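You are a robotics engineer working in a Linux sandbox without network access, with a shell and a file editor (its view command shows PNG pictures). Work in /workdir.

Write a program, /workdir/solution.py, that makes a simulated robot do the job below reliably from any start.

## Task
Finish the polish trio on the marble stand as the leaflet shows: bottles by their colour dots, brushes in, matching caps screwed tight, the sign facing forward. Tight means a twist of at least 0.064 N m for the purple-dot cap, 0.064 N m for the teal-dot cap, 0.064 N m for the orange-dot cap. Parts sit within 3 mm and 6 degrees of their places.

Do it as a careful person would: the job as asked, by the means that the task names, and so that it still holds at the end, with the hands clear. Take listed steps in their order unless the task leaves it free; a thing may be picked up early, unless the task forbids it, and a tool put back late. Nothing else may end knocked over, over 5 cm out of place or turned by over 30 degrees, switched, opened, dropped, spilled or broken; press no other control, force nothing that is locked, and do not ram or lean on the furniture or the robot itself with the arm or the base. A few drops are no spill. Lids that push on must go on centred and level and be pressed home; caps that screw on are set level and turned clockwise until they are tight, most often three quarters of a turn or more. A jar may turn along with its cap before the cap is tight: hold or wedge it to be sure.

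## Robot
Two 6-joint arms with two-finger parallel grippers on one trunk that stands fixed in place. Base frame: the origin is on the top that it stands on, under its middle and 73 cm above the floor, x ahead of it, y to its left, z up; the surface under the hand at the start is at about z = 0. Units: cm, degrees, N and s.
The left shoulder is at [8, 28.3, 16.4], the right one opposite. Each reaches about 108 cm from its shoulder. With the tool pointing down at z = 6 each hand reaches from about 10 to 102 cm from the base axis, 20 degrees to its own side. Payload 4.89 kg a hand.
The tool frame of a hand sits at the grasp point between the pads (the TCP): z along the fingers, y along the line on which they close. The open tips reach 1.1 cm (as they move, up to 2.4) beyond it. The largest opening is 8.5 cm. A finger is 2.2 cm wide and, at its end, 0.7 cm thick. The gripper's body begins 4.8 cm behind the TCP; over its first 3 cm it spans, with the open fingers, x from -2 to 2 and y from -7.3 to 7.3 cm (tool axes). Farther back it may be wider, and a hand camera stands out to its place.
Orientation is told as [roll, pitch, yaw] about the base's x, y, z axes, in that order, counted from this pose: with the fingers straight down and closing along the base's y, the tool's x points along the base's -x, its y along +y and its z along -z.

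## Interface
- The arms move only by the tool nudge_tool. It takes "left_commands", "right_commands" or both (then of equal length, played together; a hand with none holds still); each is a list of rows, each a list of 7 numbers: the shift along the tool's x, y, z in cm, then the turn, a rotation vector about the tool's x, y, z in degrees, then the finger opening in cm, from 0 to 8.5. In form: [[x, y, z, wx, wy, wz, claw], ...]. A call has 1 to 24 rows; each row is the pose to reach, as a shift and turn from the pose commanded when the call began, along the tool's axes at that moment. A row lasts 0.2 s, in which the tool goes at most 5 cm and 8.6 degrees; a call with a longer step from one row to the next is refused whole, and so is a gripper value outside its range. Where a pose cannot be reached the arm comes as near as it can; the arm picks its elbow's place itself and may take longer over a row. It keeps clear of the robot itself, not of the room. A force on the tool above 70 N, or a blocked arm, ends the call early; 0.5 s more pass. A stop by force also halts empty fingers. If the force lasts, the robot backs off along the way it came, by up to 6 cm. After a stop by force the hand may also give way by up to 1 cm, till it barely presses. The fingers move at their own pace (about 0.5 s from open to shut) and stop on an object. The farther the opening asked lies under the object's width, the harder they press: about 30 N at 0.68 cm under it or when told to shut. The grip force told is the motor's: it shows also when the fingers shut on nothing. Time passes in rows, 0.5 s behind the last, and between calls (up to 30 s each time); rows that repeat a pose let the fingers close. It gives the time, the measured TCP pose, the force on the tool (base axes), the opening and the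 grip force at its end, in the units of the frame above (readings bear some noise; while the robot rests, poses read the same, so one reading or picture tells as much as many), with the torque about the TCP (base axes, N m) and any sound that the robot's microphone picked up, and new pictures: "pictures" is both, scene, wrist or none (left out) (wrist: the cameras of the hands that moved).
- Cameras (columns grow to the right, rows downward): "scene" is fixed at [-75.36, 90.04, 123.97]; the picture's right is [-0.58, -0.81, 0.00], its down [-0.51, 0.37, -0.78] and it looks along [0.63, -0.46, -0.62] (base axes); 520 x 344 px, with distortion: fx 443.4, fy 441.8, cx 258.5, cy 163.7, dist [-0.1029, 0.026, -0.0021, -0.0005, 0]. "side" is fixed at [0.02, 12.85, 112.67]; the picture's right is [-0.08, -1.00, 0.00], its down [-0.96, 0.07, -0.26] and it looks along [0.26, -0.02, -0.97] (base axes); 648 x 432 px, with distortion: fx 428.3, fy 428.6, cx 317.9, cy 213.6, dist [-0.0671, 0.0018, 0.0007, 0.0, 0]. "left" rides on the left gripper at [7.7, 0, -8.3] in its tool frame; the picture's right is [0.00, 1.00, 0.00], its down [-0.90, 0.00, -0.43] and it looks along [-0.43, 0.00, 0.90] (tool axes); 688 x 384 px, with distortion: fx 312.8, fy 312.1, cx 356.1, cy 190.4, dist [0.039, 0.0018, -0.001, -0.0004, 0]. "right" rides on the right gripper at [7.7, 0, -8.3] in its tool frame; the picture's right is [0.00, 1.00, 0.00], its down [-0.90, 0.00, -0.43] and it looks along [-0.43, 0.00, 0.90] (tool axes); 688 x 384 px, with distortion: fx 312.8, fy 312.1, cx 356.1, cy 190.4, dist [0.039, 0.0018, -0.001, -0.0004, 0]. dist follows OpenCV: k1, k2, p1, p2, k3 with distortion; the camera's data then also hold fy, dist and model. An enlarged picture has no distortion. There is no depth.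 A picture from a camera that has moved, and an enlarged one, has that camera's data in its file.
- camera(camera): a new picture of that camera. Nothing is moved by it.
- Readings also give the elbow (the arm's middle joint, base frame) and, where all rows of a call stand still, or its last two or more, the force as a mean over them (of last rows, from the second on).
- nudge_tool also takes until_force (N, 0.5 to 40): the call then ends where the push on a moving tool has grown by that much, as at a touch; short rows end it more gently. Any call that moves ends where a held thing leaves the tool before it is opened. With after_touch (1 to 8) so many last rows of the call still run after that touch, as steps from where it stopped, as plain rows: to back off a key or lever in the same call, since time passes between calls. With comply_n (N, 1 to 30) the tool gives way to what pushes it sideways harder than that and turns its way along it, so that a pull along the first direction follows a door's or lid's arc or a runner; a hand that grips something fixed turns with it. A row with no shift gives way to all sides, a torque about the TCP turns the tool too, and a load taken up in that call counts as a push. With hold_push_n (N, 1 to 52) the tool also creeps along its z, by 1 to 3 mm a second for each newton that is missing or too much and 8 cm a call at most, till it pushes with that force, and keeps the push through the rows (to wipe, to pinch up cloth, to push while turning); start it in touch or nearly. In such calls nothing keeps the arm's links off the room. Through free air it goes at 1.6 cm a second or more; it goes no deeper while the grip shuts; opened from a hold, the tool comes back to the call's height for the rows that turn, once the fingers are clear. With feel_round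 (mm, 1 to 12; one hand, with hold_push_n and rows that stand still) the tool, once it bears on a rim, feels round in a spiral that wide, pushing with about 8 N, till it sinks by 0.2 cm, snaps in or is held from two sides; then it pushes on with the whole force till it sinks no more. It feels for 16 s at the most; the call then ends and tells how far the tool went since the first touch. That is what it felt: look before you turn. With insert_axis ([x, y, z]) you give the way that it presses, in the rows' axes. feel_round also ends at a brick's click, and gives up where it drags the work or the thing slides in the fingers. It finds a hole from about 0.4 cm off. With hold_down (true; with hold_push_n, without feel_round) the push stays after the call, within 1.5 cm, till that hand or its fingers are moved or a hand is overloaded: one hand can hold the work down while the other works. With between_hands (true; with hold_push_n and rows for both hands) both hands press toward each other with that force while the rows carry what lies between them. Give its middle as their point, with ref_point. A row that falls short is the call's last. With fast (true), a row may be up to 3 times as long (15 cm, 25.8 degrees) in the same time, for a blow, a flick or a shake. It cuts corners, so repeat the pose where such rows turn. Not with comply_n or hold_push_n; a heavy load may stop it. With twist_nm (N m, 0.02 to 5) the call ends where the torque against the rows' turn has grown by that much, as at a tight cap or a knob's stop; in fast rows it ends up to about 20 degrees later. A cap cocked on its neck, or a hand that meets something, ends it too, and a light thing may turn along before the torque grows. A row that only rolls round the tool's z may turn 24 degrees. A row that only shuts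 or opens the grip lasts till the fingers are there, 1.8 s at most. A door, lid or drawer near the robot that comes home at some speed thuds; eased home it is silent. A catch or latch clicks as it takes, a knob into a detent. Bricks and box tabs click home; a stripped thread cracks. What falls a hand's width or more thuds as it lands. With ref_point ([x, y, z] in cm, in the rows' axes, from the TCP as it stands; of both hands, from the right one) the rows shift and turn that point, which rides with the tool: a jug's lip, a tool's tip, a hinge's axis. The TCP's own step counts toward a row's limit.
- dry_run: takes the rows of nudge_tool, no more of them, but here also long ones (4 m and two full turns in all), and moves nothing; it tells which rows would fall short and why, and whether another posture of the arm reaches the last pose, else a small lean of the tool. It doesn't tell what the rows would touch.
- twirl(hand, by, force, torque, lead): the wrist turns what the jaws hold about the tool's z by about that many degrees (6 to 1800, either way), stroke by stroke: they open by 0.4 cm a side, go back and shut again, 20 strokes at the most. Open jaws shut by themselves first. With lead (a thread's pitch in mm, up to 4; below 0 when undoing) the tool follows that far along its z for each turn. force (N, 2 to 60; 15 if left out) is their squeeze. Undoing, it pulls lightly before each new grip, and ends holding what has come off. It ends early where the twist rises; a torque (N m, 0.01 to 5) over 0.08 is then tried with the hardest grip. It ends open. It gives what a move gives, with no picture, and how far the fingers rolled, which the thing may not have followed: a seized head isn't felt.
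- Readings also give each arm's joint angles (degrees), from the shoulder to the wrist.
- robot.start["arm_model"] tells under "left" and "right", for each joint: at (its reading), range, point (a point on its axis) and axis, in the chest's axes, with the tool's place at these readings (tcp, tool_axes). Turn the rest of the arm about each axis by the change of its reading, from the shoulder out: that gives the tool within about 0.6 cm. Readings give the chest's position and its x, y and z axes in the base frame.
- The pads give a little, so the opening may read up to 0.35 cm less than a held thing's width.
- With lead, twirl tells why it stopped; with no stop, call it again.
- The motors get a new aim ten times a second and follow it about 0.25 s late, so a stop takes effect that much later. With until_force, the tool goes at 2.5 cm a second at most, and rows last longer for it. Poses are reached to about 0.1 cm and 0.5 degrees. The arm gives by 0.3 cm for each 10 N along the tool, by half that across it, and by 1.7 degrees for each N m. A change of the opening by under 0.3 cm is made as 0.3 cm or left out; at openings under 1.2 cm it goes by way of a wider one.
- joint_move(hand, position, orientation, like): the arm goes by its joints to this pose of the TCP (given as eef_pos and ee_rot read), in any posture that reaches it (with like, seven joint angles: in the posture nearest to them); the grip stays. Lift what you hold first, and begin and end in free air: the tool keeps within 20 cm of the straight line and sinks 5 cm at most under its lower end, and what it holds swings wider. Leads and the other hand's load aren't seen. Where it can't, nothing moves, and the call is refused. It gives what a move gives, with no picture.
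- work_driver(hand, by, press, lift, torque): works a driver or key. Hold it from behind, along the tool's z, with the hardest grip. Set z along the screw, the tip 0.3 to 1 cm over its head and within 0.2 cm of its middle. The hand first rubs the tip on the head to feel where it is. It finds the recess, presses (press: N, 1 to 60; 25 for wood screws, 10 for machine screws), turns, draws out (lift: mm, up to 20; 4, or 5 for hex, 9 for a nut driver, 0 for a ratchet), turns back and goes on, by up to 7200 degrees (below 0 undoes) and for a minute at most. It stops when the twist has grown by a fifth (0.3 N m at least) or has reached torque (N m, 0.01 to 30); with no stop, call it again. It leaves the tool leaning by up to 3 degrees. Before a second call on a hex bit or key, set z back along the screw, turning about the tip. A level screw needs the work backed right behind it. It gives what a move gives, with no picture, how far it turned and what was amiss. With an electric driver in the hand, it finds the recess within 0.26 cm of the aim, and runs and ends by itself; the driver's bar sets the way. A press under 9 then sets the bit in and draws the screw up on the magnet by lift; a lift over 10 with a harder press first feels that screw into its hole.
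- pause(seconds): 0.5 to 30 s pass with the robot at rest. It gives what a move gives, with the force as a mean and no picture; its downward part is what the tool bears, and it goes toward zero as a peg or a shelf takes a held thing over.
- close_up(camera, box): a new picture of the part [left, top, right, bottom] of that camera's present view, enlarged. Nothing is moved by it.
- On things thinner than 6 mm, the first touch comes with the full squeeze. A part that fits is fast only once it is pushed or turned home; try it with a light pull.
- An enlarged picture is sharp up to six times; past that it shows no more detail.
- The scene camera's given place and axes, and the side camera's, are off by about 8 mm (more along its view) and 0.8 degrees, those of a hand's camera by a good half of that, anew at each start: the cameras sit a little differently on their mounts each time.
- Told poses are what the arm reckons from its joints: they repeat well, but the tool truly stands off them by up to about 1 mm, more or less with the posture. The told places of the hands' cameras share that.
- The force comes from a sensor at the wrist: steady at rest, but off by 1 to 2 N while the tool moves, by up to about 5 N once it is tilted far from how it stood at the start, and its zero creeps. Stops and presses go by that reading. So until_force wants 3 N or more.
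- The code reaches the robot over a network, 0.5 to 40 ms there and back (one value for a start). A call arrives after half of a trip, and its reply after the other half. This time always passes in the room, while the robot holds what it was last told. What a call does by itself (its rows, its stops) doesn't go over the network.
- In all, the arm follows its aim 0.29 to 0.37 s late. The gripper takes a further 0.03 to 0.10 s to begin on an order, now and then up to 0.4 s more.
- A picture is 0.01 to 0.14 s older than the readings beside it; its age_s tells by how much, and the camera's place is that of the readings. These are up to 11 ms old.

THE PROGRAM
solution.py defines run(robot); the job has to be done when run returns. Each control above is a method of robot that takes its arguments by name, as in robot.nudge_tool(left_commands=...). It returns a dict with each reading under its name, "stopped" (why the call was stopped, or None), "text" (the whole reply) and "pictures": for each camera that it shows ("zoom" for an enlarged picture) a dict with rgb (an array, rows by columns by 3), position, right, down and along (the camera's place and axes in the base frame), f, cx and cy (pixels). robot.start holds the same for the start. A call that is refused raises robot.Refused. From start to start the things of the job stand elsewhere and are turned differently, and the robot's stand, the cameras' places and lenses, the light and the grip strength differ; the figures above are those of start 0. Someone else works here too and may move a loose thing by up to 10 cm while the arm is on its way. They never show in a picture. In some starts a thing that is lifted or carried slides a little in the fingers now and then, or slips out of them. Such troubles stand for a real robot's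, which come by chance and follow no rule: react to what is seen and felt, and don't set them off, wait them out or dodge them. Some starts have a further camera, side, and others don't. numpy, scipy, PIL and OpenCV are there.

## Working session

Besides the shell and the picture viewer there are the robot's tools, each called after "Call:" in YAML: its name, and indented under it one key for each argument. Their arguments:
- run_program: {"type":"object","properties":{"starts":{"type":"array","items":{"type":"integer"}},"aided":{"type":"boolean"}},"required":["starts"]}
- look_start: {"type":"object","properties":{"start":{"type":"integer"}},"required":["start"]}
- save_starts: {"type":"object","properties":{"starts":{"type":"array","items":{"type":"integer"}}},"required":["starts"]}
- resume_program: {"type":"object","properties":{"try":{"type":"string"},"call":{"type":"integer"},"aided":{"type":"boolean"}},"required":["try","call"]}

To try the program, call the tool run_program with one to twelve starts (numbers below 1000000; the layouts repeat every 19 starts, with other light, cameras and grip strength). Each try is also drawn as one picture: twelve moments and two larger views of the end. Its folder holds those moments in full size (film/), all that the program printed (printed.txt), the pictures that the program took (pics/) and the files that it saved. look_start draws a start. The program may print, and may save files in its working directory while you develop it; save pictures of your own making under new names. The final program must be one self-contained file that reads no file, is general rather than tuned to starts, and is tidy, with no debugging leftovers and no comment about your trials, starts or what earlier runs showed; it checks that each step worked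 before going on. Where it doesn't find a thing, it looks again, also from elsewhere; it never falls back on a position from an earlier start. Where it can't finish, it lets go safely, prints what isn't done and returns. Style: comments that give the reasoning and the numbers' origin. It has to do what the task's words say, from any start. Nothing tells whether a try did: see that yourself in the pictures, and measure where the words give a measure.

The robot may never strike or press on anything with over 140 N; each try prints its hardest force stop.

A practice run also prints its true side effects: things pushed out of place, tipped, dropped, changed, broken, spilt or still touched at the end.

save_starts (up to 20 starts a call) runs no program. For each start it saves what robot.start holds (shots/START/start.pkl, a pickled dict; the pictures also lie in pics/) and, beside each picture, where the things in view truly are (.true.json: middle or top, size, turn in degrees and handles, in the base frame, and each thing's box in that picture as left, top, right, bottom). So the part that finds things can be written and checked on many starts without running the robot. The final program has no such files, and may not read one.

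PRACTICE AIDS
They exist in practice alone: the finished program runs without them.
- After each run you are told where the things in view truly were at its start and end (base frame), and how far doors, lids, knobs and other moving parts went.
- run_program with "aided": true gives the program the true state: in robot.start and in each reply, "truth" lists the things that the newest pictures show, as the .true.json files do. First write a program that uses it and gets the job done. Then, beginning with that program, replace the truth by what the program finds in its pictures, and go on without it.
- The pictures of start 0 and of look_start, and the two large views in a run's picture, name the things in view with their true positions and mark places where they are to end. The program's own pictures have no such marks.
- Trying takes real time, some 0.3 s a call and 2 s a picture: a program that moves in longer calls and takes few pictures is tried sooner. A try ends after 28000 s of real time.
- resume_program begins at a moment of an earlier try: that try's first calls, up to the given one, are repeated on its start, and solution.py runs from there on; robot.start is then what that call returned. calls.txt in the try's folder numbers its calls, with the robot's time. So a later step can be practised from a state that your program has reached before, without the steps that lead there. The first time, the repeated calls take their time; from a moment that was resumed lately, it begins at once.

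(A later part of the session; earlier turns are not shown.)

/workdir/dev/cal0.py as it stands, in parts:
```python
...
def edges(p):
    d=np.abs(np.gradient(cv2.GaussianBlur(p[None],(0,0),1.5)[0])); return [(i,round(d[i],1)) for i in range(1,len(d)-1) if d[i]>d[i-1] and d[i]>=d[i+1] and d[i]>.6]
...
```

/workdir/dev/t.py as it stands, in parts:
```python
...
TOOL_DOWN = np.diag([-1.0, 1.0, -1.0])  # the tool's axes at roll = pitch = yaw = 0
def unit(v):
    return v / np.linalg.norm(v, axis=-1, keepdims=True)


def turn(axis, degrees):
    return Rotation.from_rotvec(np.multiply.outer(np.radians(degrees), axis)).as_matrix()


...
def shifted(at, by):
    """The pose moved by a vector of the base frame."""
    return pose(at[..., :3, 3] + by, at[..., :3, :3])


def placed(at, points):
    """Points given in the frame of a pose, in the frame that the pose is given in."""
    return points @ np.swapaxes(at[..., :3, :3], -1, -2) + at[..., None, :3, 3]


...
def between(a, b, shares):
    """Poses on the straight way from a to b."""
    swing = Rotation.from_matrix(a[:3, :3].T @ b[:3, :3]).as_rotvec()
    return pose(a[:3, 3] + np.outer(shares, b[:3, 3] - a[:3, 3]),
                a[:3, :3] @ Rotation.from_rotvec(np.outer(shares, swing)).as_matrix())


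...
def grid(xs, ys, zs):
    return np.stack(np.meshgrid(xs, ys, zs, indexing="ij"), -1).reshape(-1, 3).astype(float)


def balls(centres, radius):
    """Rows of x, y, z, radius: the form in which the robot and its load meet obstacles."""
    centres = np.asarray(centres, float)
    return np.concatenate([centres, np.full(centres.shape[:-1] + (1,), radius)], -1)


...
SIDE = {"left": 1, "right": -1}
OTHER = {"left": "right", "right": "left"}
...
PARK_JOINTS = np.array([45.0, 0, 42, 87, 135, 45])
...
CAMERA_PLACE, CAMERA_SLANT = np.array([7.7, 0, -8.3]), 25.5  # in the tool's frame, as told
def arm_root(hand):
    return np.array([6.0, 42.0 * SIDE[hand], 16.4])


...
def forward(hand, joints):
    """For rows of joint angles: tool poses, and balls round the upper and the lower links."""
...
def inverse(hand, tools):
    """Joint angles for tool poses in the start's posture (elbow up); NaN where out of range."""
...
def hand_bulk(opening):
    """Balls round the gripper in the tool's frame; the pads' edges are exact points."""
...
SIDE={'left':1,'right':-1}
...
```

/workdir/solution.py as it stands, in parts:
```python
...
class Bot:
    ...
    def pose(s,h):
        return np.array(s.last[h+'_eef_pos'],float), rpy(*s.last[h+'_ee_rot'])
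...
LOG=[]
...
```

```bash
cd /workdir
cat > dev/src/30_room.py <<'E'
# ---------------------------------------------------------------------------------------------
# The room. The robot keeps clear of itself only, so every move is checked against this model.
# ---------------------------------------------------------------------------------------------
# The mast of the robot's head, measured in pictures: foot, leaning pole and head, and a bracket.
MAST = np.concatenate([rod([0, 0, 1], [0, 0, 4], 5.0, 2), rod([0, 0, 9], [-13, 0, 76], 2.4, 24),
                       balls([[-12, 0, 86]], 12)])
MAST_BRACKET = (pose([-2.4, 0, 9.1]), np.array([9.8, 2.8, 1.7]))
LINK_MARGIN = 1.2  # the links are modelled less exactly than the fingers
SELF_MARGIN = 1.3  # the robot itself halts about 1 cm short of its own body
CELL = 0.25  # the maps of the table: cell size, first cell, and cell centres
MAP_CORNER = np.array([-6.0, -56.0])
MAP = grid(np.arange(-6, 54, CELL), np.arange(-56, 56, CELL), [0]).reshape(240, 448, 3)
CLUTTER_HEIGHT = 2.3  # the tallest loose things of the other job near the parts


def map_value(layer, points):
    cells = np.moveaxis((points[..., :2] - MAP_CORNER) / CELL, -1, 0)
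    return ndimage.map_coordinates(layer, cells, order=1, mode="nearest")


class Room:
    """Named boxes (pose of the middle, half sizes), the table, and low clutter on it."""

    def __init__(self):
        self.boxes = {"bracket": MAST_BRACKET,
                      # Until the table has been seen, all that may stand on it is one block.
                      "unseen": (pose([45, 0, 0]), np.array([45, 150, 14])),
                      "leaflets": (pose([75, 0, 0]), np.array([25, 150, 27]))}
        self.clutter = np.full(MAP.shape[:2], 99.0)  # level distance to the nearest clutter

    def furnish(self, stand):
        """The stand and what lies round it: the leaflets' feet are 13 cm or more behind its
        middle and they lean back by 30 degrees; the window sill is 38 cm behind it and the
        wall 60 cm to its right."""
        x, y = stand[:2, 3]
        slope = pose([x + 13, 0, 0], turn(Y, 30))
        self.boxes.update(
            stand=(stand @ pose(Z * STAND_HALF[2]), STAND_HALF),
            leaflets=(slope @ pose([15, 0, 16]), np.array([15, 150, 16])),
            window=(pose([x + 58, 0, 0]), np.array([20, 150, 150])),
            wall=(pose([0, y - 80, 0]), np.array([150, 20, 150])))

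    def distance(self, points, skip=(), table=True):
        level, above = map_value(self.clutter, points), points[..., 2] - CLUTTER_HEIGHT
        least = np.where(level > 0, np.hypot(level, np.maximum(above, 0)), above)
        if table:
            least = np.minimum(least, points[..., 2])
        for name, (at, half) in self.boxes.items():
            if name not in skip:
                over = np.abs((points - at[:3, 3]) @ at[:3, :3]) - half
                outside = np.linalg.norm(np.maximum(over, 0), axis=-1)
                least = np.minimum(least, np.where(outside > 0, outside, over.max(-1)))
        return least

    def ball_gap(self, bulk, skip=(), table=True):
        return (self.distance(bulk[..., :3], skip, table) - bulk[..., 3]).min(-1)


def carried(tools, bulk):
    """Balls of the tool's frame in the base frame, for each tool pose."""
    centres = placed(tools, bulk[:, :3])
    return np.concatenate([centres, np.broadcast_to(bulk[:, 3:], centres[..., :1].shape)], -1)


def arm_bulk(hand, joints, opening):
    tool, upper, lower = forward(hand, joints)
    return np.concatenate([upper, lower, carried(tool, hand_bulk(opening))], 1)[0]


E
cat > dev/src/40_rig.py <<'E'
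# ---------------------------------------------------------------------------------------------
# Moving.
# ---------------------------------------------------------------------------------------------
class Setback(Exception):
    """A step did not work out. The caller looks again and tries anew."""


ROW_CM, ROW_DEGREES, MAX_ROWS = 4.2, 7.6, 24  # a little under the limits of nudge_tool
TRAVEL_MARGIN = 1.5


class Rig:
    """The two arms. One works while the other is parked."""

    def __init__(self, robot, room):
        self.robot, self.room, self.state = robot, room, robot.start
        self.asked = {hand: OPEN for hand in SIDE}  # the finger openings last asked for
        self.load = {hand: np.zeros((0, 4)) for hand in SIDE}  # balls round what is held
        self.active = None
        self.random = np.random.default_rng(0)

    def tool(self, hand):
        axes = Rotation.from_euler("xyz", self.state[hand + "_ee_rot"], degrees=True).as_matrix()
        return pose(self.state[hand + "_eef_pos"], axes @ TOOL_DOWN)

    def joints(self, hand):
        return np.delete(self.state[hand + "_joint angles"], 2)  # the third is a dummy

    def width(self, hand):
        return self.state[hand + "_width"]

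    def clearance(self, hand, joints, opening, load=(), skip=(), other=None):
        """For rows of joint angles, the room that is left (cm); -9 for rows out of reach.
        The other arm counts as parked unless its joints are given."""
        joints = np.atleast_2d(joints)
        result = np.full(len(joints), -9.0)
        idle = arm_bulk(OTHER[hand], PARK_JOINTS if other is None else other, OPEN)
        body = np.concatenate([idle[idle[:, 3] > 1], MAST])
        bulk = np.concatenate([hand_bulk(opening), np.reshape(load, (-1, 4))])
        reachable = np.flatnonzero(np.isfinite(joints[:, 0]))
        for first in range(0, len(reachable), 200):
            rows = reachable[first:first + 200]
            tool, upper, lower = forward(hand, joints[rows])
            gripper = carried(tool, bulk)
            links = np.concatenate([upper[:, 8:], lower], 1)  # all but the foot and shoulder
            result[rows] = np.min([
                self.room.ball_gap(gripper, skip),
                self.room.ball_gap(links, skip) - LINK_MARGIN,
                ball_gap(np.concatenate([gripper, links], 1), body) - SELF_MARGIN,
                ball_gap(np.concatenate([gripper, lower[:, 11:]], 1), upper) - SELF_MARGIN,
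                ball_gap(gripper, lower[:, :15]) - SELF_MARGIN], 0)
        return result

    def play(self, hand, poses, **guards):
        """Runs the tool through the poses. Returns why it stopped early, or None."""
        for first in range(0, len(poses), MAX_ROWS):
            steps = np.linalg.inv(self.tool(hand)) @ poses[first:first + MAX_ROWS]
            turns = Rotation.from_matrix(steps[:, :3, :3]).as_rotvec(degrees=True)
            rows = np.c_[steps[:, :3, 3], turns, np.full(len(steps), self.asked[hand])]
            try:
                self.state = self.robot.nudge_tool(**{hand + "_commands": rows.tolist()}, **guards)
            except self.robot.Refused as refusal:
                raise Setback(f"a move was refused: {refusal}")
            if self.state["stopped"]:
                return self.state["stopped"]
        return None

    def line(self, hand, goal, step=2.0, **guards):
        """Straight to the goal, in rows of at most step cm."""
        start = self.tool(hand)
        cm, degrees = gap(start, goal)
        count = int(max(cm / step, degrees / ROW_DEGREES)) + 1
        return self.play(hand, between(start, goal, np.arange(1, count + 1) / count), **guards)

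    def settle(self, hand, goal, cm=0.04, degrees=0.25):
        """Takes out the servo's rest error: rows count from the commanded pose, so a row made
        from the measured one adds just what is missing."""
        for _ in range(3):
            off, turned = gap(self.tool(hand), goal)
            if off < cm and turned < degrees:
                return
            self.line(hand, goal)

    def fingers(self, hand, opening):
        self.asked[hand] = float(np.clip(opening, 0, OPEN))
        self.play(hand, np.stack([self.tool(hand)] * 2))

    def route(self, hand, goal):
        """Joint angles along a free way to the goal, or None. Tries the straight way in joint
        space, then detours, which keep the tool's slope so that an open bottle stays upright."""
        start = self.joints(hand)

        def room_along(way):
            return self.clearance(hand, way, self.width(hand), self.load[hand],
                                  other=self.joints(OTHER[hand]))

        ends = room_along([start, goal])
        for attempt in range(400):
            shares = [[], [0.5], [0, 1], [0.2, 0.8]][min(attempt, 1 + attempt % 3)]
            stops = start + np.outer(shares, goal - start)
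            swerve = self.random.normal(size=(len(stops), 6)) * (4 + attempt / 10)
            swerve *= [1, 1, 1, 0, 0, 2 * (attempt > 40)]
            swerve[:, 1] -= 3 + attempt / 40  # leaning back lifts the hand
            swerve[:, 3] = swerve[:, 1] + swerve[:, 2]
            corners = np.vstack([start, stops + swerve, goal])
            way = np.vstack([np.linspace(a, b, int(np.abs(b - a).max() / 1.5) + 2)
                             for a, b in zip(corners, corners[1:])])
            tools = forward(hand, way)[0]
            # The margin grows from what the ends allow, by 2 mm for each cm away from them.
            needed = np.min([np.full(len(way), TRAVEL_MARGIN)] + [
                ends[i] - 0.15 + 0.2 * gap(tools, tools[-i])[0] for i in (0, 1)], 0)
            inner = np.abs(way - start).max(1) > 8
            if (np.isfinite(inverse(hand, tools[inner])).all()
                    and (room_along(way[::6]) > needed[::6]).all()
                    and (room_along(way) > needed).all()):
                return way
        return None

    def travel(self, hand, goal):
        """Through free air to a tool pose."""
        if self.active != hand:
            self.park()
            self.active = hand
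        joints = inverse(hand, goal)[0]
        way = self.route(hand, joints) if np.isfinite(joints).all() else None
        if way is None:
            raise Setback("no free way")
        tools = forward(hand, way)[0]
        cm, degrees = gap(tools[:-1], tools[1:])
        # Rows are counted along the way, and the first and last are short, to start softly.
        spent = np.r_[0, np.cumsum(np.maximum(cm / ROW_CM, degrees / ROW_DEGREES) + 1e-9)]
        count = int(spent[-1]) + 1
        marks = spent[-1] * np.r_[0.3, np.arange(1, count), count - 0.3, count] / count
        rows = np.stack([np.interp(marks, spent, column) for column in way.T], 1)
        stopped = self.play(hand, forward(hand, rows)[0])
        if stopped or gap(self.tool(hand), goal)[0] > 1.0:
            raise Setback(f"the arm did not arrive: {stopped}")

    def park(self):
        if self.active:
            self.travel(self.active, forward(self.active, PARK_JOINTS)[0][0])
            self.active = None

    def rise(self):
        """The hands may start close to the leaflets: first straight up past their top edges."""
        for hand in SIDE:
            tool = self.tool(hand)
            self.line(hand, shifted(tool, Z * max(0, 36 - tool[2, 3])), ROW_CM)
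        for hand in SIDE:
            self.active = hand
            self.park()


E
cat > dev/src/05_dims.py <<'E'
STAND_HALF = np.array([4.4, 9.5, 1.4])
E
cat > dev/collect.py <<'E'
import pickle
def viewpoints(target, distance, slant, azimuth):
    axes = turn(Z, azimuth) @ turn(Y, CAMERA_SLANT - np.asarray(slant,float)) @ TOOL_DOWN
    return pose(target - axes @ (distance * turn(Y, -CAMERA_SLANT) @ Z + CAMERA_PLACE), axes)
def run(robot):
    room=Room(); rig=Rig(robot,room); LOG=[]; TR={}
    def note(r):
        for t in r.get('truth') or []:
            TR[(t['name'],round(t['centre'][0]),round(t['centre'][1]))]=t
    note(robot.start)
    def shot(h,tag,pt=None,size=None):
        if pt is None: r=robot.camera(camera=h); P=r['pictures'][h]
        else:
            C=rig.tool(h)@pose(CAMERA_PLACE,turn(Y,-CAMERA_SLANT)@turn(Z,90)); d=(np.array(pt)-C[:3,3])@C[:3,:3]
            u=356+313*d[0]/d[2]; v=190+313*d[1]/d[2]; hw=max(58,size/2*313/d[2]); hh=hw*384/688
            u=np.clip(u,hw,688-hw); v=np.clip(v,hh,384-hh)
            r=robot.close_up(camera=h,box=[int(u-hw),int(v-hh),int(u+hw),int(v+hh)]); P=r['pictures']['zoom']
        note(r); P=dict(P); P['png']=cv2.imencode('.png',P.pop('rgb'))[1]
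        LOG.append(dict(tag=tag,h=h,pic=P,pt=pt,state={k:v for k,v in rig.state.items() if k not in('pictures','text','truth')}))
    def look(h,tag,pt,dist,n,size,slants=(25.5,45),skip=()):
        sl,az=grid(slants,np.arange(0,360,15),[0])[:,:2].T
        T=viewpoints(np.array(pt),dist,sl,az); q=inverse(h,T); c=rig.clearance(h,q,OPEN)
        cam=placed(T,CAMERA_PLACE[None])[:,0]; d=unit(cam-pt)
        sight=np.array(pt)+d[:,None]*np.linspace(3,dist-2,16)[:,None]
        ok=(c>1.5)&(room.distance(sight,skip,False).min(1)>0.8)&(ball_gap(balls(sight,1.5),np.concatenate([MAST]+[forward(x,PARK_JOINTS)[1][0][:5] for x in SIDE]))>0)
        got=[]
        for k in range(n):
            sc=-np.nan_to_num(np.abs(q-rig.joints(h)).max(1))/15-sl/8
            if got: sc=sc+np.minimum(np.degrees(np.arccos(np.clip(d@d[got].T,-1,1))).min(1),45)
            sc[~ok]=-1e9; i=sc.argmax()
            if not ok[i]: print('no view',tag,h); break
            ok[i]=False
            try: rig.travel(h,T[i])
            except Setback as e: print('setback',tag,h,e,q[i].round()); continue
            got.append(i); shot(h,tag,pt,size)
    try:
        rig.rise()
        for h in ('left','right'):
            s=SIDE[h]
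            for (x,y,sl,az) in [(30,22,0,0),(30,2,0,0),(32,10,25,-40),(14,2,10,-80),(20,-18,20,-90)]:
                T=viewpoints(np.array([x,y*s,0]),46,sl,az*s)
                try: rig.travel(h,T); shot(h,'survey')
                except Setback as e: print('setback',h,x,y,e)
        things=list(TR.values())
        st=[t for t in things if 'marble' in t['name']][0]; room.furnish(pose(st['centre'][:2]+[0])); del room.boxes['unseen']
        for i,t in enumerate(things):
            if any(w in t['name'] for w in('rack','sign','rest','fan stand')): room.boxes[i]=(pose(t['centre'],turn(Z,t['yaw'])),np.array(t['size'])/2)
            if 'polish bottle' in t['name'] or 'cap' in t['name']: room.boxes[i]=(pose(t['centre']),np.array([1.5,1.5,(t['foot_top_z'][1]-t['foot_top_z'][0])/2]))
            if 'rack' in t['name']: room.boxes[i]=(pose(t['centre'],turn(Z,t['yaw']+90))@pose([5,0,.8]),np.array([1.4,6.8,3.7]))
        dot=np.array(st['centre'])+[-3.58,0,1.4]
        for h in ('right','left'):
            s=SIDE[h]
            for d,sl,az in [(21,25.5,0),(21,25.5,60),(21,25.5,-60),(21,25.5,-120*s),(32,0,-45*s),(21,45,-45*s)]:
                try: rig.travel(h,viewpoints(dot,d,sl,az)); shot(h,'cal',dot,24)
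                except Setback as e: print('setback cal',h,d,sl,az,e)
        def arm(t):
            c=t['centre']; near='left' if c[1]>0 else 'right'
            return near if np.hypot(*(c[:2]-arm_root(near)[:2]))>26 else OTHER[near]
        for h in ('left','right'):
            for i,t in enumerate(things):
                if arm(t)!=h: continue
                if 'polish bottle' in t['name']: look(h,('bottle',t),t['centre'],21,4,14,skip=[i])
                if 'cap' in t['name']: look(h,('cap',t),t['centre'],21,4,14,skip=[i])
                if 'rack' in t['name']: look(h,('rack',t),placed(room.boxes[i][0],np.array([[0,0,3.]]))[0],20,3,20,(25.5,),skip=[i])
                if 'sign' in t['name']:
                    for az in (-40,0,40):
                        try: rig.travel(h,viewpoints(np.array(t['centre'])+[0,0,1],28,40,t['yaw']+90+az)); shot(h,('sign',t),np.array(t['centre'])+[0,0,1],26)
                        except Setback as e: print('setback sign',az,e)
    finally:
        pickle.dump((LOG,list(TR.values())),open('log.pkl','wb'))
E
cat dev/src/[0-4]*.py dev/collect.py > solution.py
```

```text
(no output)
```

Call:
run_program:
  starts: [0]
  aided: true

```text
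start 0: the program crashed; ended at 3 s after 2 calls; force stops 0; side effects: none; picture: runs/008_start0/film.png
truly, at the start (base frame, cm): open polish bottle middle [37.3, 9.6, 3.1], turned -32.0 degrees; open polish bottle middle [31.5, 22.3, 3.3], turned 110.0 degrees; open polish bottle middle [15.3, 12.0, 2.7], turned -84.0 degrees; header sign middle [41.1, 18.4, 6.4], turned -85.0 degrees; purple-dot cap middle [28.2, -16.2, 1.0], turned 113.0 degrees; teal-dot cap middle [26.1, -26.3, 2.5], turned -87.0 degrees; orange-dot cap middle [26.4, -39.9, 1.0], turned -130.0 degrees; leaflet middle [58.6, -7.1, 13.3], turned -88.0 degrees; leaflet middle [58.4, 56.5, 13.3], turned -90.0 degrees; marble bottle stand middle [31.0, -5.0, 1.4], turned -90.0 degrees; swatch stick middle [39.9, 34.8, 1.8], turned -89.0 degrees; brush rack middle [32.9, -25.9, 2.9], turned -87.0 degrees; swatch stick middle [36.3, 34.8, 1.8], turned -90.0 degrees; knurled knob middle [38.5, 47.5, 0.7], turned -90.0 degrees; spacer collar middle [41.0, 56.5, 0.5], turned -90.0 degrees; bottle board middle [34.1, 17.9, 1.3], turned -85.0 degrees
truly, at the end (base frame, cm): open polish bottle middle [37.3, 9.6, 3.1], turned -32.0 degrees; open polish bottle middle [31.5, 22.3, 3.3], turned 110.0 degrees; open polish bottle middle [15.3, 12.0, 2.7], turned -84.0 degrees; header sign middle [41.1, 18.4, 6.4], turned -85.0 degrees; purple-dot cap middle [28.2, -16.2, 1.0], turned 113.0 degrees; teal-dot cap middle [26.1, -26.3, 2.5], turned -87.0 degrees; orange-dot cap middle [26.4, -39.9, 1.0], turned -130.0 degrees; leaflet middle [58.6, -7.1, 13.3], turned -88.0 degrees; leaflet middle [58.4, 56.5, 13.3], turned -90.0 degrees; marble bottle stand middle [31.0, -5.0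, 1.4], turned -90.0 degrees; swatch stick middle [39.9, 34.8, 1.8], turned -89.0 degrees
Traceback (most recent call last):
  File "solution.py", line 447, in run
    rig.rise()
    ~~~~~~~~^^
  File "solution.py", line 408, in rise
    self.park()
    ~~~~~~~~~^^
  File "solution.py", line 398, in park
    self.travel(self.active, forward(self.active, PARK_JOINTS)[0][0])
    ~~~~~~~~~~~^^^^^^^^^^^^^^^^^^^^^^^^^^^^^^^^^^^^^^^^^^^^^^^^^^^^^^
  File "solution.py", line 384, in travel
    raise Setback("no free way")
<run_path>.Setback: no free way
```

```bash
cd /workdir; cat > dev/mock.py <<'E'
import pickle
class Mock:
    class Refused(Exception): pass
    def __init__(s,start):
        s.start=pickle.load(open(f'shots/{start}/start.pkl','rb')); s.state=dict(s.start); s.rows=0
    def nudge_tool(s,**k):
        for h in SIDE:
            rows=k.get(h+'_commands')
            if not rows: continue
            rows=np.array(rows); d=np.diff(np.vstack([np.zeros(7),rows]),axis=0); s.rows+=len(rows)
            if np.linalg.norm(d[:,:3],axis=1).max()>5 : raise s.Refused('cm')
            Rr=Rotation.from_rotvec(np.vstack([np.zeros(3),rows[:,3:6]]),degrees=True)
            if np.degrees((Rr[:-1].inv()*Rr[1:]).magnitude()).max()>8.6: raise s.Refused('deg')
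            T=pose(s.state[h+'_eef_pos'],Rotation.from_euler('xyz',s.state[h+'_ee_rot'],degrees=True).as_matrix()@TOOL_DOWN)@pose(rows[-1,:3],Rr[-1].as_matrix())
            s.state=dict(s.state); s.state[h+'_eef_pos']=T[:3,3].tolist(); s.state[h+'_ee_rot']=Rotation.from_matrix(T[:3,:3]@TOOL_DOWN).as_euler('xyz',degrees=True).tolist()
            s.state[h+'_joint angles']=np.insert(inverse(h,T)[0],2,0).tolist(); s.state[h+'_width']=rows[-1,6]
        return s.state
E
cat dev/src/[0-4]*.py dev/mock.py > dev/t.py; cat >> dev/t.py <<'E'
np.set_printoptions(precision=1,suppress=True,linewidth=150)
rig=Rig(Mock(0),Room())
try: rig.rise()
except Setback as e:
    h=rig.active; way=np.linspace(rig.joints(h),PARK_JOINTS,12); print(h,way[0],rig.clearance(h,way,8.5,other=rig.joints(OTHER[h])),inverse(h,forward(h,way)[0])[:,0])
E
python3 dev/t.py
```

```text
left [-8.3 14.2 72.  86.3 90.  -8.3] [-5.  -5.  -5.  -5.  -5.  -5.  -5.  -4.9 -4.3 -3.5 -2.6 -1.7] [-8.3 -3.4  1.4  6.3 11.1 15.9 20.8 25.6 30.5 35.3 40.2 45. ]
```

```bash
cd /workdir; sed -i 's/"unseen": (pose(\[45, 0, 0\]), np.array(\[45, 150, 14\]))/"unseen": (pose([54, 0, 0]), np.array([30, 150, 14]))/' dev/src/30_room.py
cat dev/src/[0-4]*.py dev/mock.py > dev/t.py; cat >> dev/t.py <<'E'
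import time
np.set_printoptions(precision=1,suppress=True,linewidth=150)
def viewpoints(target, distance, slant, azimuth):
    axes = turn(Z, azimuth) @ turn(Y, CAMERA_SLANT - np.asarray(slant,float)) @ TOOL_DOWN
    return pose(target - axes @ (distance * turn(Y, -CAMERA_SLANT) @ Z + CAMERA_PLACE), axes)
for s in range(19):
  rig=Rig(Mock(s),Room()); t=time.time()
  try: rig.rise()
  except Setback as e:
    h=rig.active; way=np.linspace(rig.joints(h),PARK_JOINTS,12); print(s,e,h,way[0],rig.clearance(h,way,8.5,other=rig.joints(OTHER[h])),inverse(h,forward(h,way)[0])[:,0])
  if s==0:
    for h in SIDE:
        k=SIDE[h]
        for (x,y,sl,az) in [(30,22,0,0),(30,2,0,0),(32,10,25,-40),(14,2,10,-80),(20,-18,20,-90)]:
            T=viewpoints(np.array([x,y*k,0]),46,sl,az*k)
            print(T[:3,3],inverse(h,T),rig.clearance(h,inverse(h,T),8.5))
            try: rig.travel(h,T)
            except Setback as e: print(e)
    print(time.time()-t,rig.robot.rows)
E
python3 dev/t.py; cat dev/src/[0-4]*.py dev/collect.py > solution.py
```

```text
[33.4 22.  35.2] [[  9.6 -10.2  95.7  60.3  85.9   8.7]] [8.2]
[33.4  2.  35.2] [[32.5  6.7 80.1 64.9 76.6 29.9]] [9.]
[23.  17.6 33.3] [[ 28.5 -31.4 114.2  82.3  90.1 -11.5]] [7.6]
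[13.5  4.7 35.2] [[ 61.3  -8.6  94.7  71.4  94.9 -18.1]] [6.4]
[20.  -9.1 34.2] [[ 61.3   6.   83.3  84.5  92.6 -28.6]] [6.3]
[ 33.4 -22.   35.2] [[  9.6 -10.2  95.7  60.3  85.9   8.7]] [8.2]
[33.4 -2.  35.2] [[32.5  6.7 80.1 64.9 76.6 29.9]] [9.]
[ 23.  -17.6  33.3] [[ 28.5 -31.4 114.2  82.3  90.1 -11.5]] [7.6]
[13.5 -4.7 35.2] [[ 61.3  -8.6  94.7  71.4  94.9 -18.1]] [6.4]
[20.   9.1 34.2] [[ 61.3   6.   83.3  84.5  92.6 -28.6]] [6.3]
0.18167877197265625 147
```

Call:
run_program:
  starts: [0,4,8,9,12,13]
  aided: true

```text
start 0: the program ran to its end; ended at 200 s after 116 calls; force stops 0; side effects: none; picture: runs/009_start0/film.png
truly, at the start (base frame, cm): open polish bottle middle [37.3, 9.6, 3.1], turned -32.0 degrees; open polish bottle middle [31.5, 22.3, 3.3], turned 110.0 degrees; open polish bottle middle [15.3, 12.0, 2.7], turned -84.0 degrees; header sign middle [41.1, 18.4, 6.4], turned -85.0 degrees; purple-dot cap middle [28.2, -16.2, 1.0], turned 113.0 degrees; teal-dot cap middle [26.1, -26.3, 2.5], turned -87.0 degrees; orange-dot cap middle [26.4, -39.9, 1.0], turned -130.0 degrees; leaflet middle [58.6, -7.1, 13.3], turned -88.0 degrees; leaflet middle [58.4, 56.5, 13.3], turned -90.0 degrees; marble bottle stand middle [31.0, -5.0, 1.4], turned -90.0 degrees; swatch stick middle [39.9, 34.8, 1.8], turned -89.0 degrees; brush rack middle [32.9, -25.9, 2.9], turned -87.0 degrees; swatch stick middle [36.3, 34.8, 1.8], turned -90.0 degrees; knurled knob middle [38.5, 47.5, 0.7], turned -90.0 degrees; spacer collar middle [41.0, 56.5, 0.5], turned -90.0 degrees; bottle board middle [34.1, 17.9, 1.3], turned -85.0 degrees
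truly, at the end (base frame, cm): open polish bottle middle [37.3, 9.6, 3.1], turned -32.0 degrees; polish brush middle [37.6, -21.4, 4.4], turned -87.0 degrees; open polish bottle middle [31.5, 22.3, 3.3], turned 110.0 degrees; polish brush middle [37.9, -25.6, 4.4], turned -87.0 degrees; open polish bottle middle [15.3, 12.0, 2.7], turned -84.0 degrees; polish brush middle [38.1, -29.8, 4.4], turned -87.0 degrees; header sign middle [41.1, 18.4, 6.4], turned -85.0 degrees; purple-dot cap middle [28.2, -16.2, 1.0], turned 113.0 degrees; teal-dot cap middle [26.1, -26.3, 2.5], turned -87.0 degrees; orange-dot cap middle [26.4, -39.9, 1.0], turned -130.0 degrees; brush rack middle [32.9, -25.9, 2.9], turned -87.0 degrees; marble bottle stand middle [31.0, -5.0, 1.4], turned -90.0 degrees; leaflet middle [58.6, -7.1, 13.3], turned -88.0 degrees

start 4: the program ran to its end; ended at 196 s after 115 calls; force stops 0; side effects: none; picture: runs/009_start4/film.png
truly, at the start (base frame, cm): open polish bottle middle [37.1, 11.2, 3.3], turned -168.0 degrees; polish brush middle [41.0, -20.8, 4.4], turned -95.0 degrees; open polish bottle middle [38.1, 19.7, 3.3], turned 65.0 degrees; polish brush middle [40.6, -25.0, 4.4], turned -95.0 degrees; open polish bottle middle [9.2, 1.0, 2.7], turned 149.0 degrees; header sign middle [42.6, 16.4, 6.4], turned -97.0 degrees; purple-dot cap middle [37.1, -19.6, 1.6], turned 149.0 degrees; teal-dot cap middle [13.1, -24.2, 1.0], turned 22.0 degrees; orange-dot cap middle [23.3, -39.7, 1.0], turned -86.0 degrees; leaflet middle [60.2, -15.7, 13.3], turned -84.0 degrees; swatch stick middle [39.9, 34.8, 1.8], turned -89.0 degrees; swatch stick middle [36.3, 34.8, 1.8], turned -90.0 degrees; brush rack middle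 [35.6, -24.5, 2.9], turned -95.0 degrees; bottle board middle [35.7, 17.2, 1.3], turned -97.0 degrees; swatch stick middle [32.6, 34.8, 1.8], turned -91.0 degrees; leaflet middle [58.4, 56.5, 13.3], turned -90.0 degrees
truly, at the end (base frame, cm): open polish bottle middle [37.1, 11.2, 3.3], turned -168.0 degrees; polish brush middle [41.0, -20.8, 4.4], turned -95.0 degrees; open polish bottle middle [38.1, 19.7, 3.3], turned 65.0 degrees; polish brush middle [40.6, -25.0, 4.4], turned -95.0 degrees; open polish bottle middle [9.2, 1.0, 2.7], turned 149.0 degrees; polish brush middle [40.2, -29.2, 4.4], turned -95.0 degrees; header sign middle [42.6, 16.4, 6.4], turned -97.0 degrees; purple-dot cap middle [37.1, -19.6, 1.6], turned 149.0 degrees; teal-dot cap middle [13.1, -24.2, 1.0], turned 22.0 degrees; orange-dot cap middle [23.3, -39.7, 1.0], turned -86.0 degrees; brush rack middle [35.6, -24.5, 2.9], turned -95.0 degrees; leaflet middle [60.2, -15.7, 13.3], turned -84.0 degrees; marble bottle stand middle [31.0, -5.0, 1.4], turned -90.0 degrees; bottle board middle [35.7, 17.2, 1.3], turned -97.0 degrees
truly, parts that move: window sash turns from 0 (shut) to 80 (open) degrees: 0 at the start, 0 to 0 on the way, 0 at the end

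start 8: the program ran to its end; ended at 204 s after 117 calls; force stops 0; side effects: none; picture: runs/009_start8/film.png
truly, at the start (base frame, cm): open polish bottle middle [21.8, 17.5, 3.3], turned -14.0 degrees; open polish bottle middle [16.4, 30.2, 1.5], turned 35.0 degrees; polish brush middle [34.8, -24.9, 4.4], turned -100.0 degrees; open polish bottle middle [9.9, 25.4, 2.9], turned -33.0 degrees; header sign middle [29.3, 20.0, 6.4], turned -87.0 degrees; teal-dot cap middle [14.8, -16.1, 1.0], turned -133.0 degrees; orange-dot cap middle [20.9, -25.6, 1.6], turned -8.0 degrees; leaflet middle [53.4, 61.5, 13.3], turned -90.0 degrees; leaflet middle [55.4, -10.0, 13.3], turned -93.0 degrees; spacer collar middle [36.0, 61.5, 0.5], turned -90.0 degrees; knurled knob middle [33.5, 52.5, 0.7], turned -90.0 degrees; fan stand middle [22.5, 61.5, 3.2], turned -90.0 degrees; marble bottle stand middle [26.0, 0.0, 1.4], turned -90.0 degrees; swatch stick middle [34.9, 39.8, 1.8], turned -89.0 degrees; swatch stick middle [31.3, 39.8, 1.8], turned -90.0 degrees; swatch stick middle [27.6, 39.8, 1.8], turned -91.0 degrees
truly, at the end (base frame, cm): open polish bottle middle [21.8, 17.5, 3.3], turned -14.0 degrees; polish brush middle [35.5, -20.8, 4.4], turned -100.0 degrees; open polish bottle middle [16.4, 30.2, 1.5], turned 35.0 degrees; polish brush middle [34.8, -24.9, 4.4], turned -100.0 degrees; open polish bottle middle [9.9, 25.4, 2.9], turned -33.0 degrees; polish brush middle [34.1, -29.0, 4.4], turned -100.0 degrees; header sign middle [29.3, 20.0, 6.4], turned -87.0 degrees; purple-dot cap middle [33.1, -17.1, 1.6], turned 62.0 degrees; teal-dot cap middle [14.8, -16.1, 1.0], turned -133.0 degrees; orange-dot cap middle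 [20.9, -25.6, 1.6], turned -8.0 degrees; brush rack middle [29.9, -24.0, 2.9], turned -100.0 degrees; leaflet middle [55.4, -10.0, 13.3], turned -93.0 degrees; marble bottle stand middle [26.0, 0.0, 1.4], turned -90.0 degrees

start 9: the program ran to its end; ended at 198 s after 116 calls; force stops 0; side effects: none; picture: runs/009_start9/film.png
truly, at the start (base frame, cm): open polish bottle middle [28.9, 16.3, 3.3], turned -31.0 degrees; open polish bottle middle [31.5, 27.4, 1.5], turned -148.0 degrees; open polish bottle middle [13.3, 1.3, 2.7], turned -68.0 degrees; header sign middle [36.7, 15.3, 6.4], turned -100.0 degrees; purple-dot cap middle [28.1, -17.3, 1.4], turned 67.0 degrees; teal-dot cap middle [14.7, -32.3, 1.0], turned 55.0 degrees; orange-dot cap middle [27.3, -37.2, 1.0], turned -135.0 degrees; leaflet middle [54.9, -6.2, 13.3], turned -91.0 degrees; leaflet middle [53.4, 56.5, 13.3], turned -90.0 degrees; marble bottle stand middle [26.0, -5.0, 1.4], turned -90.0 degrees; brush rack middle [28.5, -25.5, 2.9], turned -90.0 degrees; swatch stick middle [34.9, 34.8, 1.8], turned -89.0 degrees
truly, at the end (base frame, cm): open polish bottle middle [28.9, 16.3, 3.3], turned -31.0 degrees; polish brush middle [33.5, -21.3, 4.4], turned -90.0 degrees; open polish bottle middle [31.5, 27.4, 1.5], turned -148.0 degrees; polish brush middle [33.5, -25.5, 4.4], turned -90.0 degrees; open polish bottle middle [13.3, 1.3, 2.7], turned -68.0 degrees; polish brush middle [33.5, -29.7, 4.4], turned -90.0 degrees; header sign middle [36.7, 15.3, 6.4], turned -100.0 degrees; purple-dot cap middle [28.1, -17.3, 1.4], turned 67.0 degrees; teal-dot cap middle [14.7, -32.3, 1.0], turned 55.0 degrees; orange-dot cap middle [27.3, -37.2,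 1.0], turned -135.0 degrees; brush rack middle [28.5, -25.5, 2.9], turned -90.0 degrees; marble bottle stand middle [26.0, -5.0, 1.4], turned -90.0 degrees; leaflet middle [54.9, -6.2, 13.3], turned -91.0 degrees; bottle board middle [29.8, 16.5, 1.3], turned -100.0 degrees

start 12: the program ran to its end; ended at 192 s after 115 calls; force stops 0; side effects: none; picture: runs/009_start12/film.png
truly, at the start (base frame, cm): open polish bottle middle [33.5, 6.4, 2.5], turned 100.0 degrees; polish brush middle [39.3, -20.4, 4.4], turned -92.0 degrees; open polish bottle middle [34.0, 23.1, 3.3], turned -8.0 degrees; polish brush middle [39.1, -24.6, 4.4], turned -92.0 degrees; open polish bottle middle [26.3, 11.4, 3.3], turned -43.0 degrees; polish brush middle [39.0, -28.8, 4.4], turned -92.0 degrees; header sign middle [40.6, 14.8, 6.4], turned -103.0 degrees; purple-dot cap middle [31.8, -19.8, 2.5], turned -92.0 degrees; teal-dot cap middle [19.4, -14.6, 1.0], turned -64.0 degrees; orange-dot cap middle [14.5, -29.1, 1.0], turned 24.0 degrees; leaflet middle [58.4, 56.5, 13.3], turned -90.0 degrees; knurled knob middle [38.5, 47.5, 0.7], turned -90.0 degrees; swatch stick middle [39.9, 34.8, 1.8], turned -89.0 degrees; leaflet middle [59.3, 4.3, 13.3], turned -93.0 degrees; swatch stick middle [36.3, 34.8, 1.8], turned -90.0 degrees; swatch stick middle [32.6, 34.8, 1.8], turned -91.0 degrees
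truly, at the end (base frame, cm): open polish bottle middle [33.5, 6.4, 2.5], turned 100.0 degrees; polish brush middle [39.3, -20.4, 4.4], turned -92.0 degrees; open polish bottle middle [34.0, 23.1, 3.3], turned -8.0 degrees; polish brush middle [39.1, -24.6, 4.4], turned -92.0 degrees; open polish bottle middle [26.3, 11.4, 3.3], turned -43.0 degrees; polish brush middle [39.0, -28.8, 4.4], turned -92.0 degrees; header sign middle [40.6, 14.8, 6.4], turned -103.0 degrees; purple-dot cap middle [31.8, -19.8, 2.5], turned -92.0 degrees; teal-dot cap middle [19.4, -14.6, 1.0], turned -64.0 degrees; orange-dot cap middle [14.5, -29.1, 1.0], turned 24.0 degrees; brush rack middle [34.1, -24.4, 2.9], turned -92.0 degrees; marble bottle stand middle [31.0, -5.0, 1.4], turned -90.0 degrees; leaflet middle [59.3, 4.3, 13.3], turned -93.0 degrees; bottle board middle [33.8, 16.4, 1.3], turned -103.0 degrees

start 13: the program ran to its end; ended at 208 s after 116 calls; force stops 0; side effects: none; picture: runs/009_start13/film.png
truly, at the start (base frame, cm): open polish bottle middle [27.1, 9.5, 3.3], turned 105.0 degrees; polish brush middle [37.6, -20.4, 4.4], turned -91.0 degrees; open polish bottle middle [29.8, 26.9, 1.5], turned -26.0 degrees; polish brush middle [37.5, -24.6, 4.4], turned -91.0 degrees; open polish bottle middle [16.7, 14.4, 1.5], turned 53.0 degrees; polish brush middle [37.5, -28.8, 4.4], turned -91.0 degrees; header sign middle [37.0, 15.7, 6.4], turned -95.0 degrees; purple-dot cap middle [34.5, -20.6, 1.6], turned 169.0 degrees; teal-dot cap middle [15.1, -25.9, 1.0], turned 52.0 degrees; orange-dot cap middle [30.2, -26.3, 1.6], turned -46.0 degrees; leaflet middle [56.4, -16.3, 13.3], turned -86.0 degrees; leaflet middle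 [58.4, 56.5, 13.3], turned -90.0 degrees; brush rack middle [32.5, -24.5, 2.9], turned -91.0 degrees; swatch stick middle [39.9, 34.8, 1.8], turned -89.0 degrees; marble bottle stand middle [31.0, -5.0, 1.4], turned -90.0 degrees; knurled knob middle [38.5, 47.5, 0.7], turned -90.0 degrees
truly, at the end (base frame, cm): open polish bottle middle [27.1, 9.5, 3.3], turned 105.0 degrees; polish brush middle [37.6, -20.4, 4.4], turned -91.0 degrees; open polish bottle middle [29.8, 26.9, 1.5], turned -26.0 degrees; polish brush middle [37.5, -24.6, 4.4], turned -91.0 degrees; open polish bottle middle [16.7, 14.4, 1.5], turned 53.0 degrees; polish brush middle [37.5, -28.8, 4.4], turned -91.0 degrees; header sign middle [37.0, 15.7, 6.4], turned -95.0 degrees; purple-dot cap middle [34.5, -20.6, 1.6], turned 169.0 degrees; teal-dot cap middle [15.1, -25.9, 1.0], turned 52.0 degrees; orange-dot cap middle [30.2, -26.3, 1.6], turned -46.0 degrees; brush rack middle [32.5, -24.5, 2.9], turned -91.0 degrees; leaflet middle [56.4, -16.3, 13.3], turned -86.0 degrees; marble bottle stand middle [31.0, -5.0, 1.4], turned -90.0 degrees; bottle board middle [30.0, 16.3, 1.3], turned -95.0 degrees
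```

```bash
cd /workdir && ls dev dev/src runs | head -80 && wc -l dev/src/*
```

```text
dev:
a.png
b.png
base.py
cal0.py
collect.py
exp_head.py
kin0.py
m0.png
m1.png
m2.png
mm.py
mock.py
mont.py
post.py
src
summ.py
t.py

dev/src:
00_head.py
05_dims.py
10_geometry.py
20_arm.py
30_room.py
40_rig.py

runs:
002_start13
003_start0
004_start0
005_start0
006_start0
007_start0
008_start0
009_start0
009_start12
009_start13
009_start4
009_start8
009_start9
    7 dev/src/00_head.py
    1 dev/src/05_dims.py
   77 dev/src/10_geometry.py
  103 dev/src/20_arm.py
   69 dev/src/30_room.py
  153 dev/src/40_rig.py
  410 total
```

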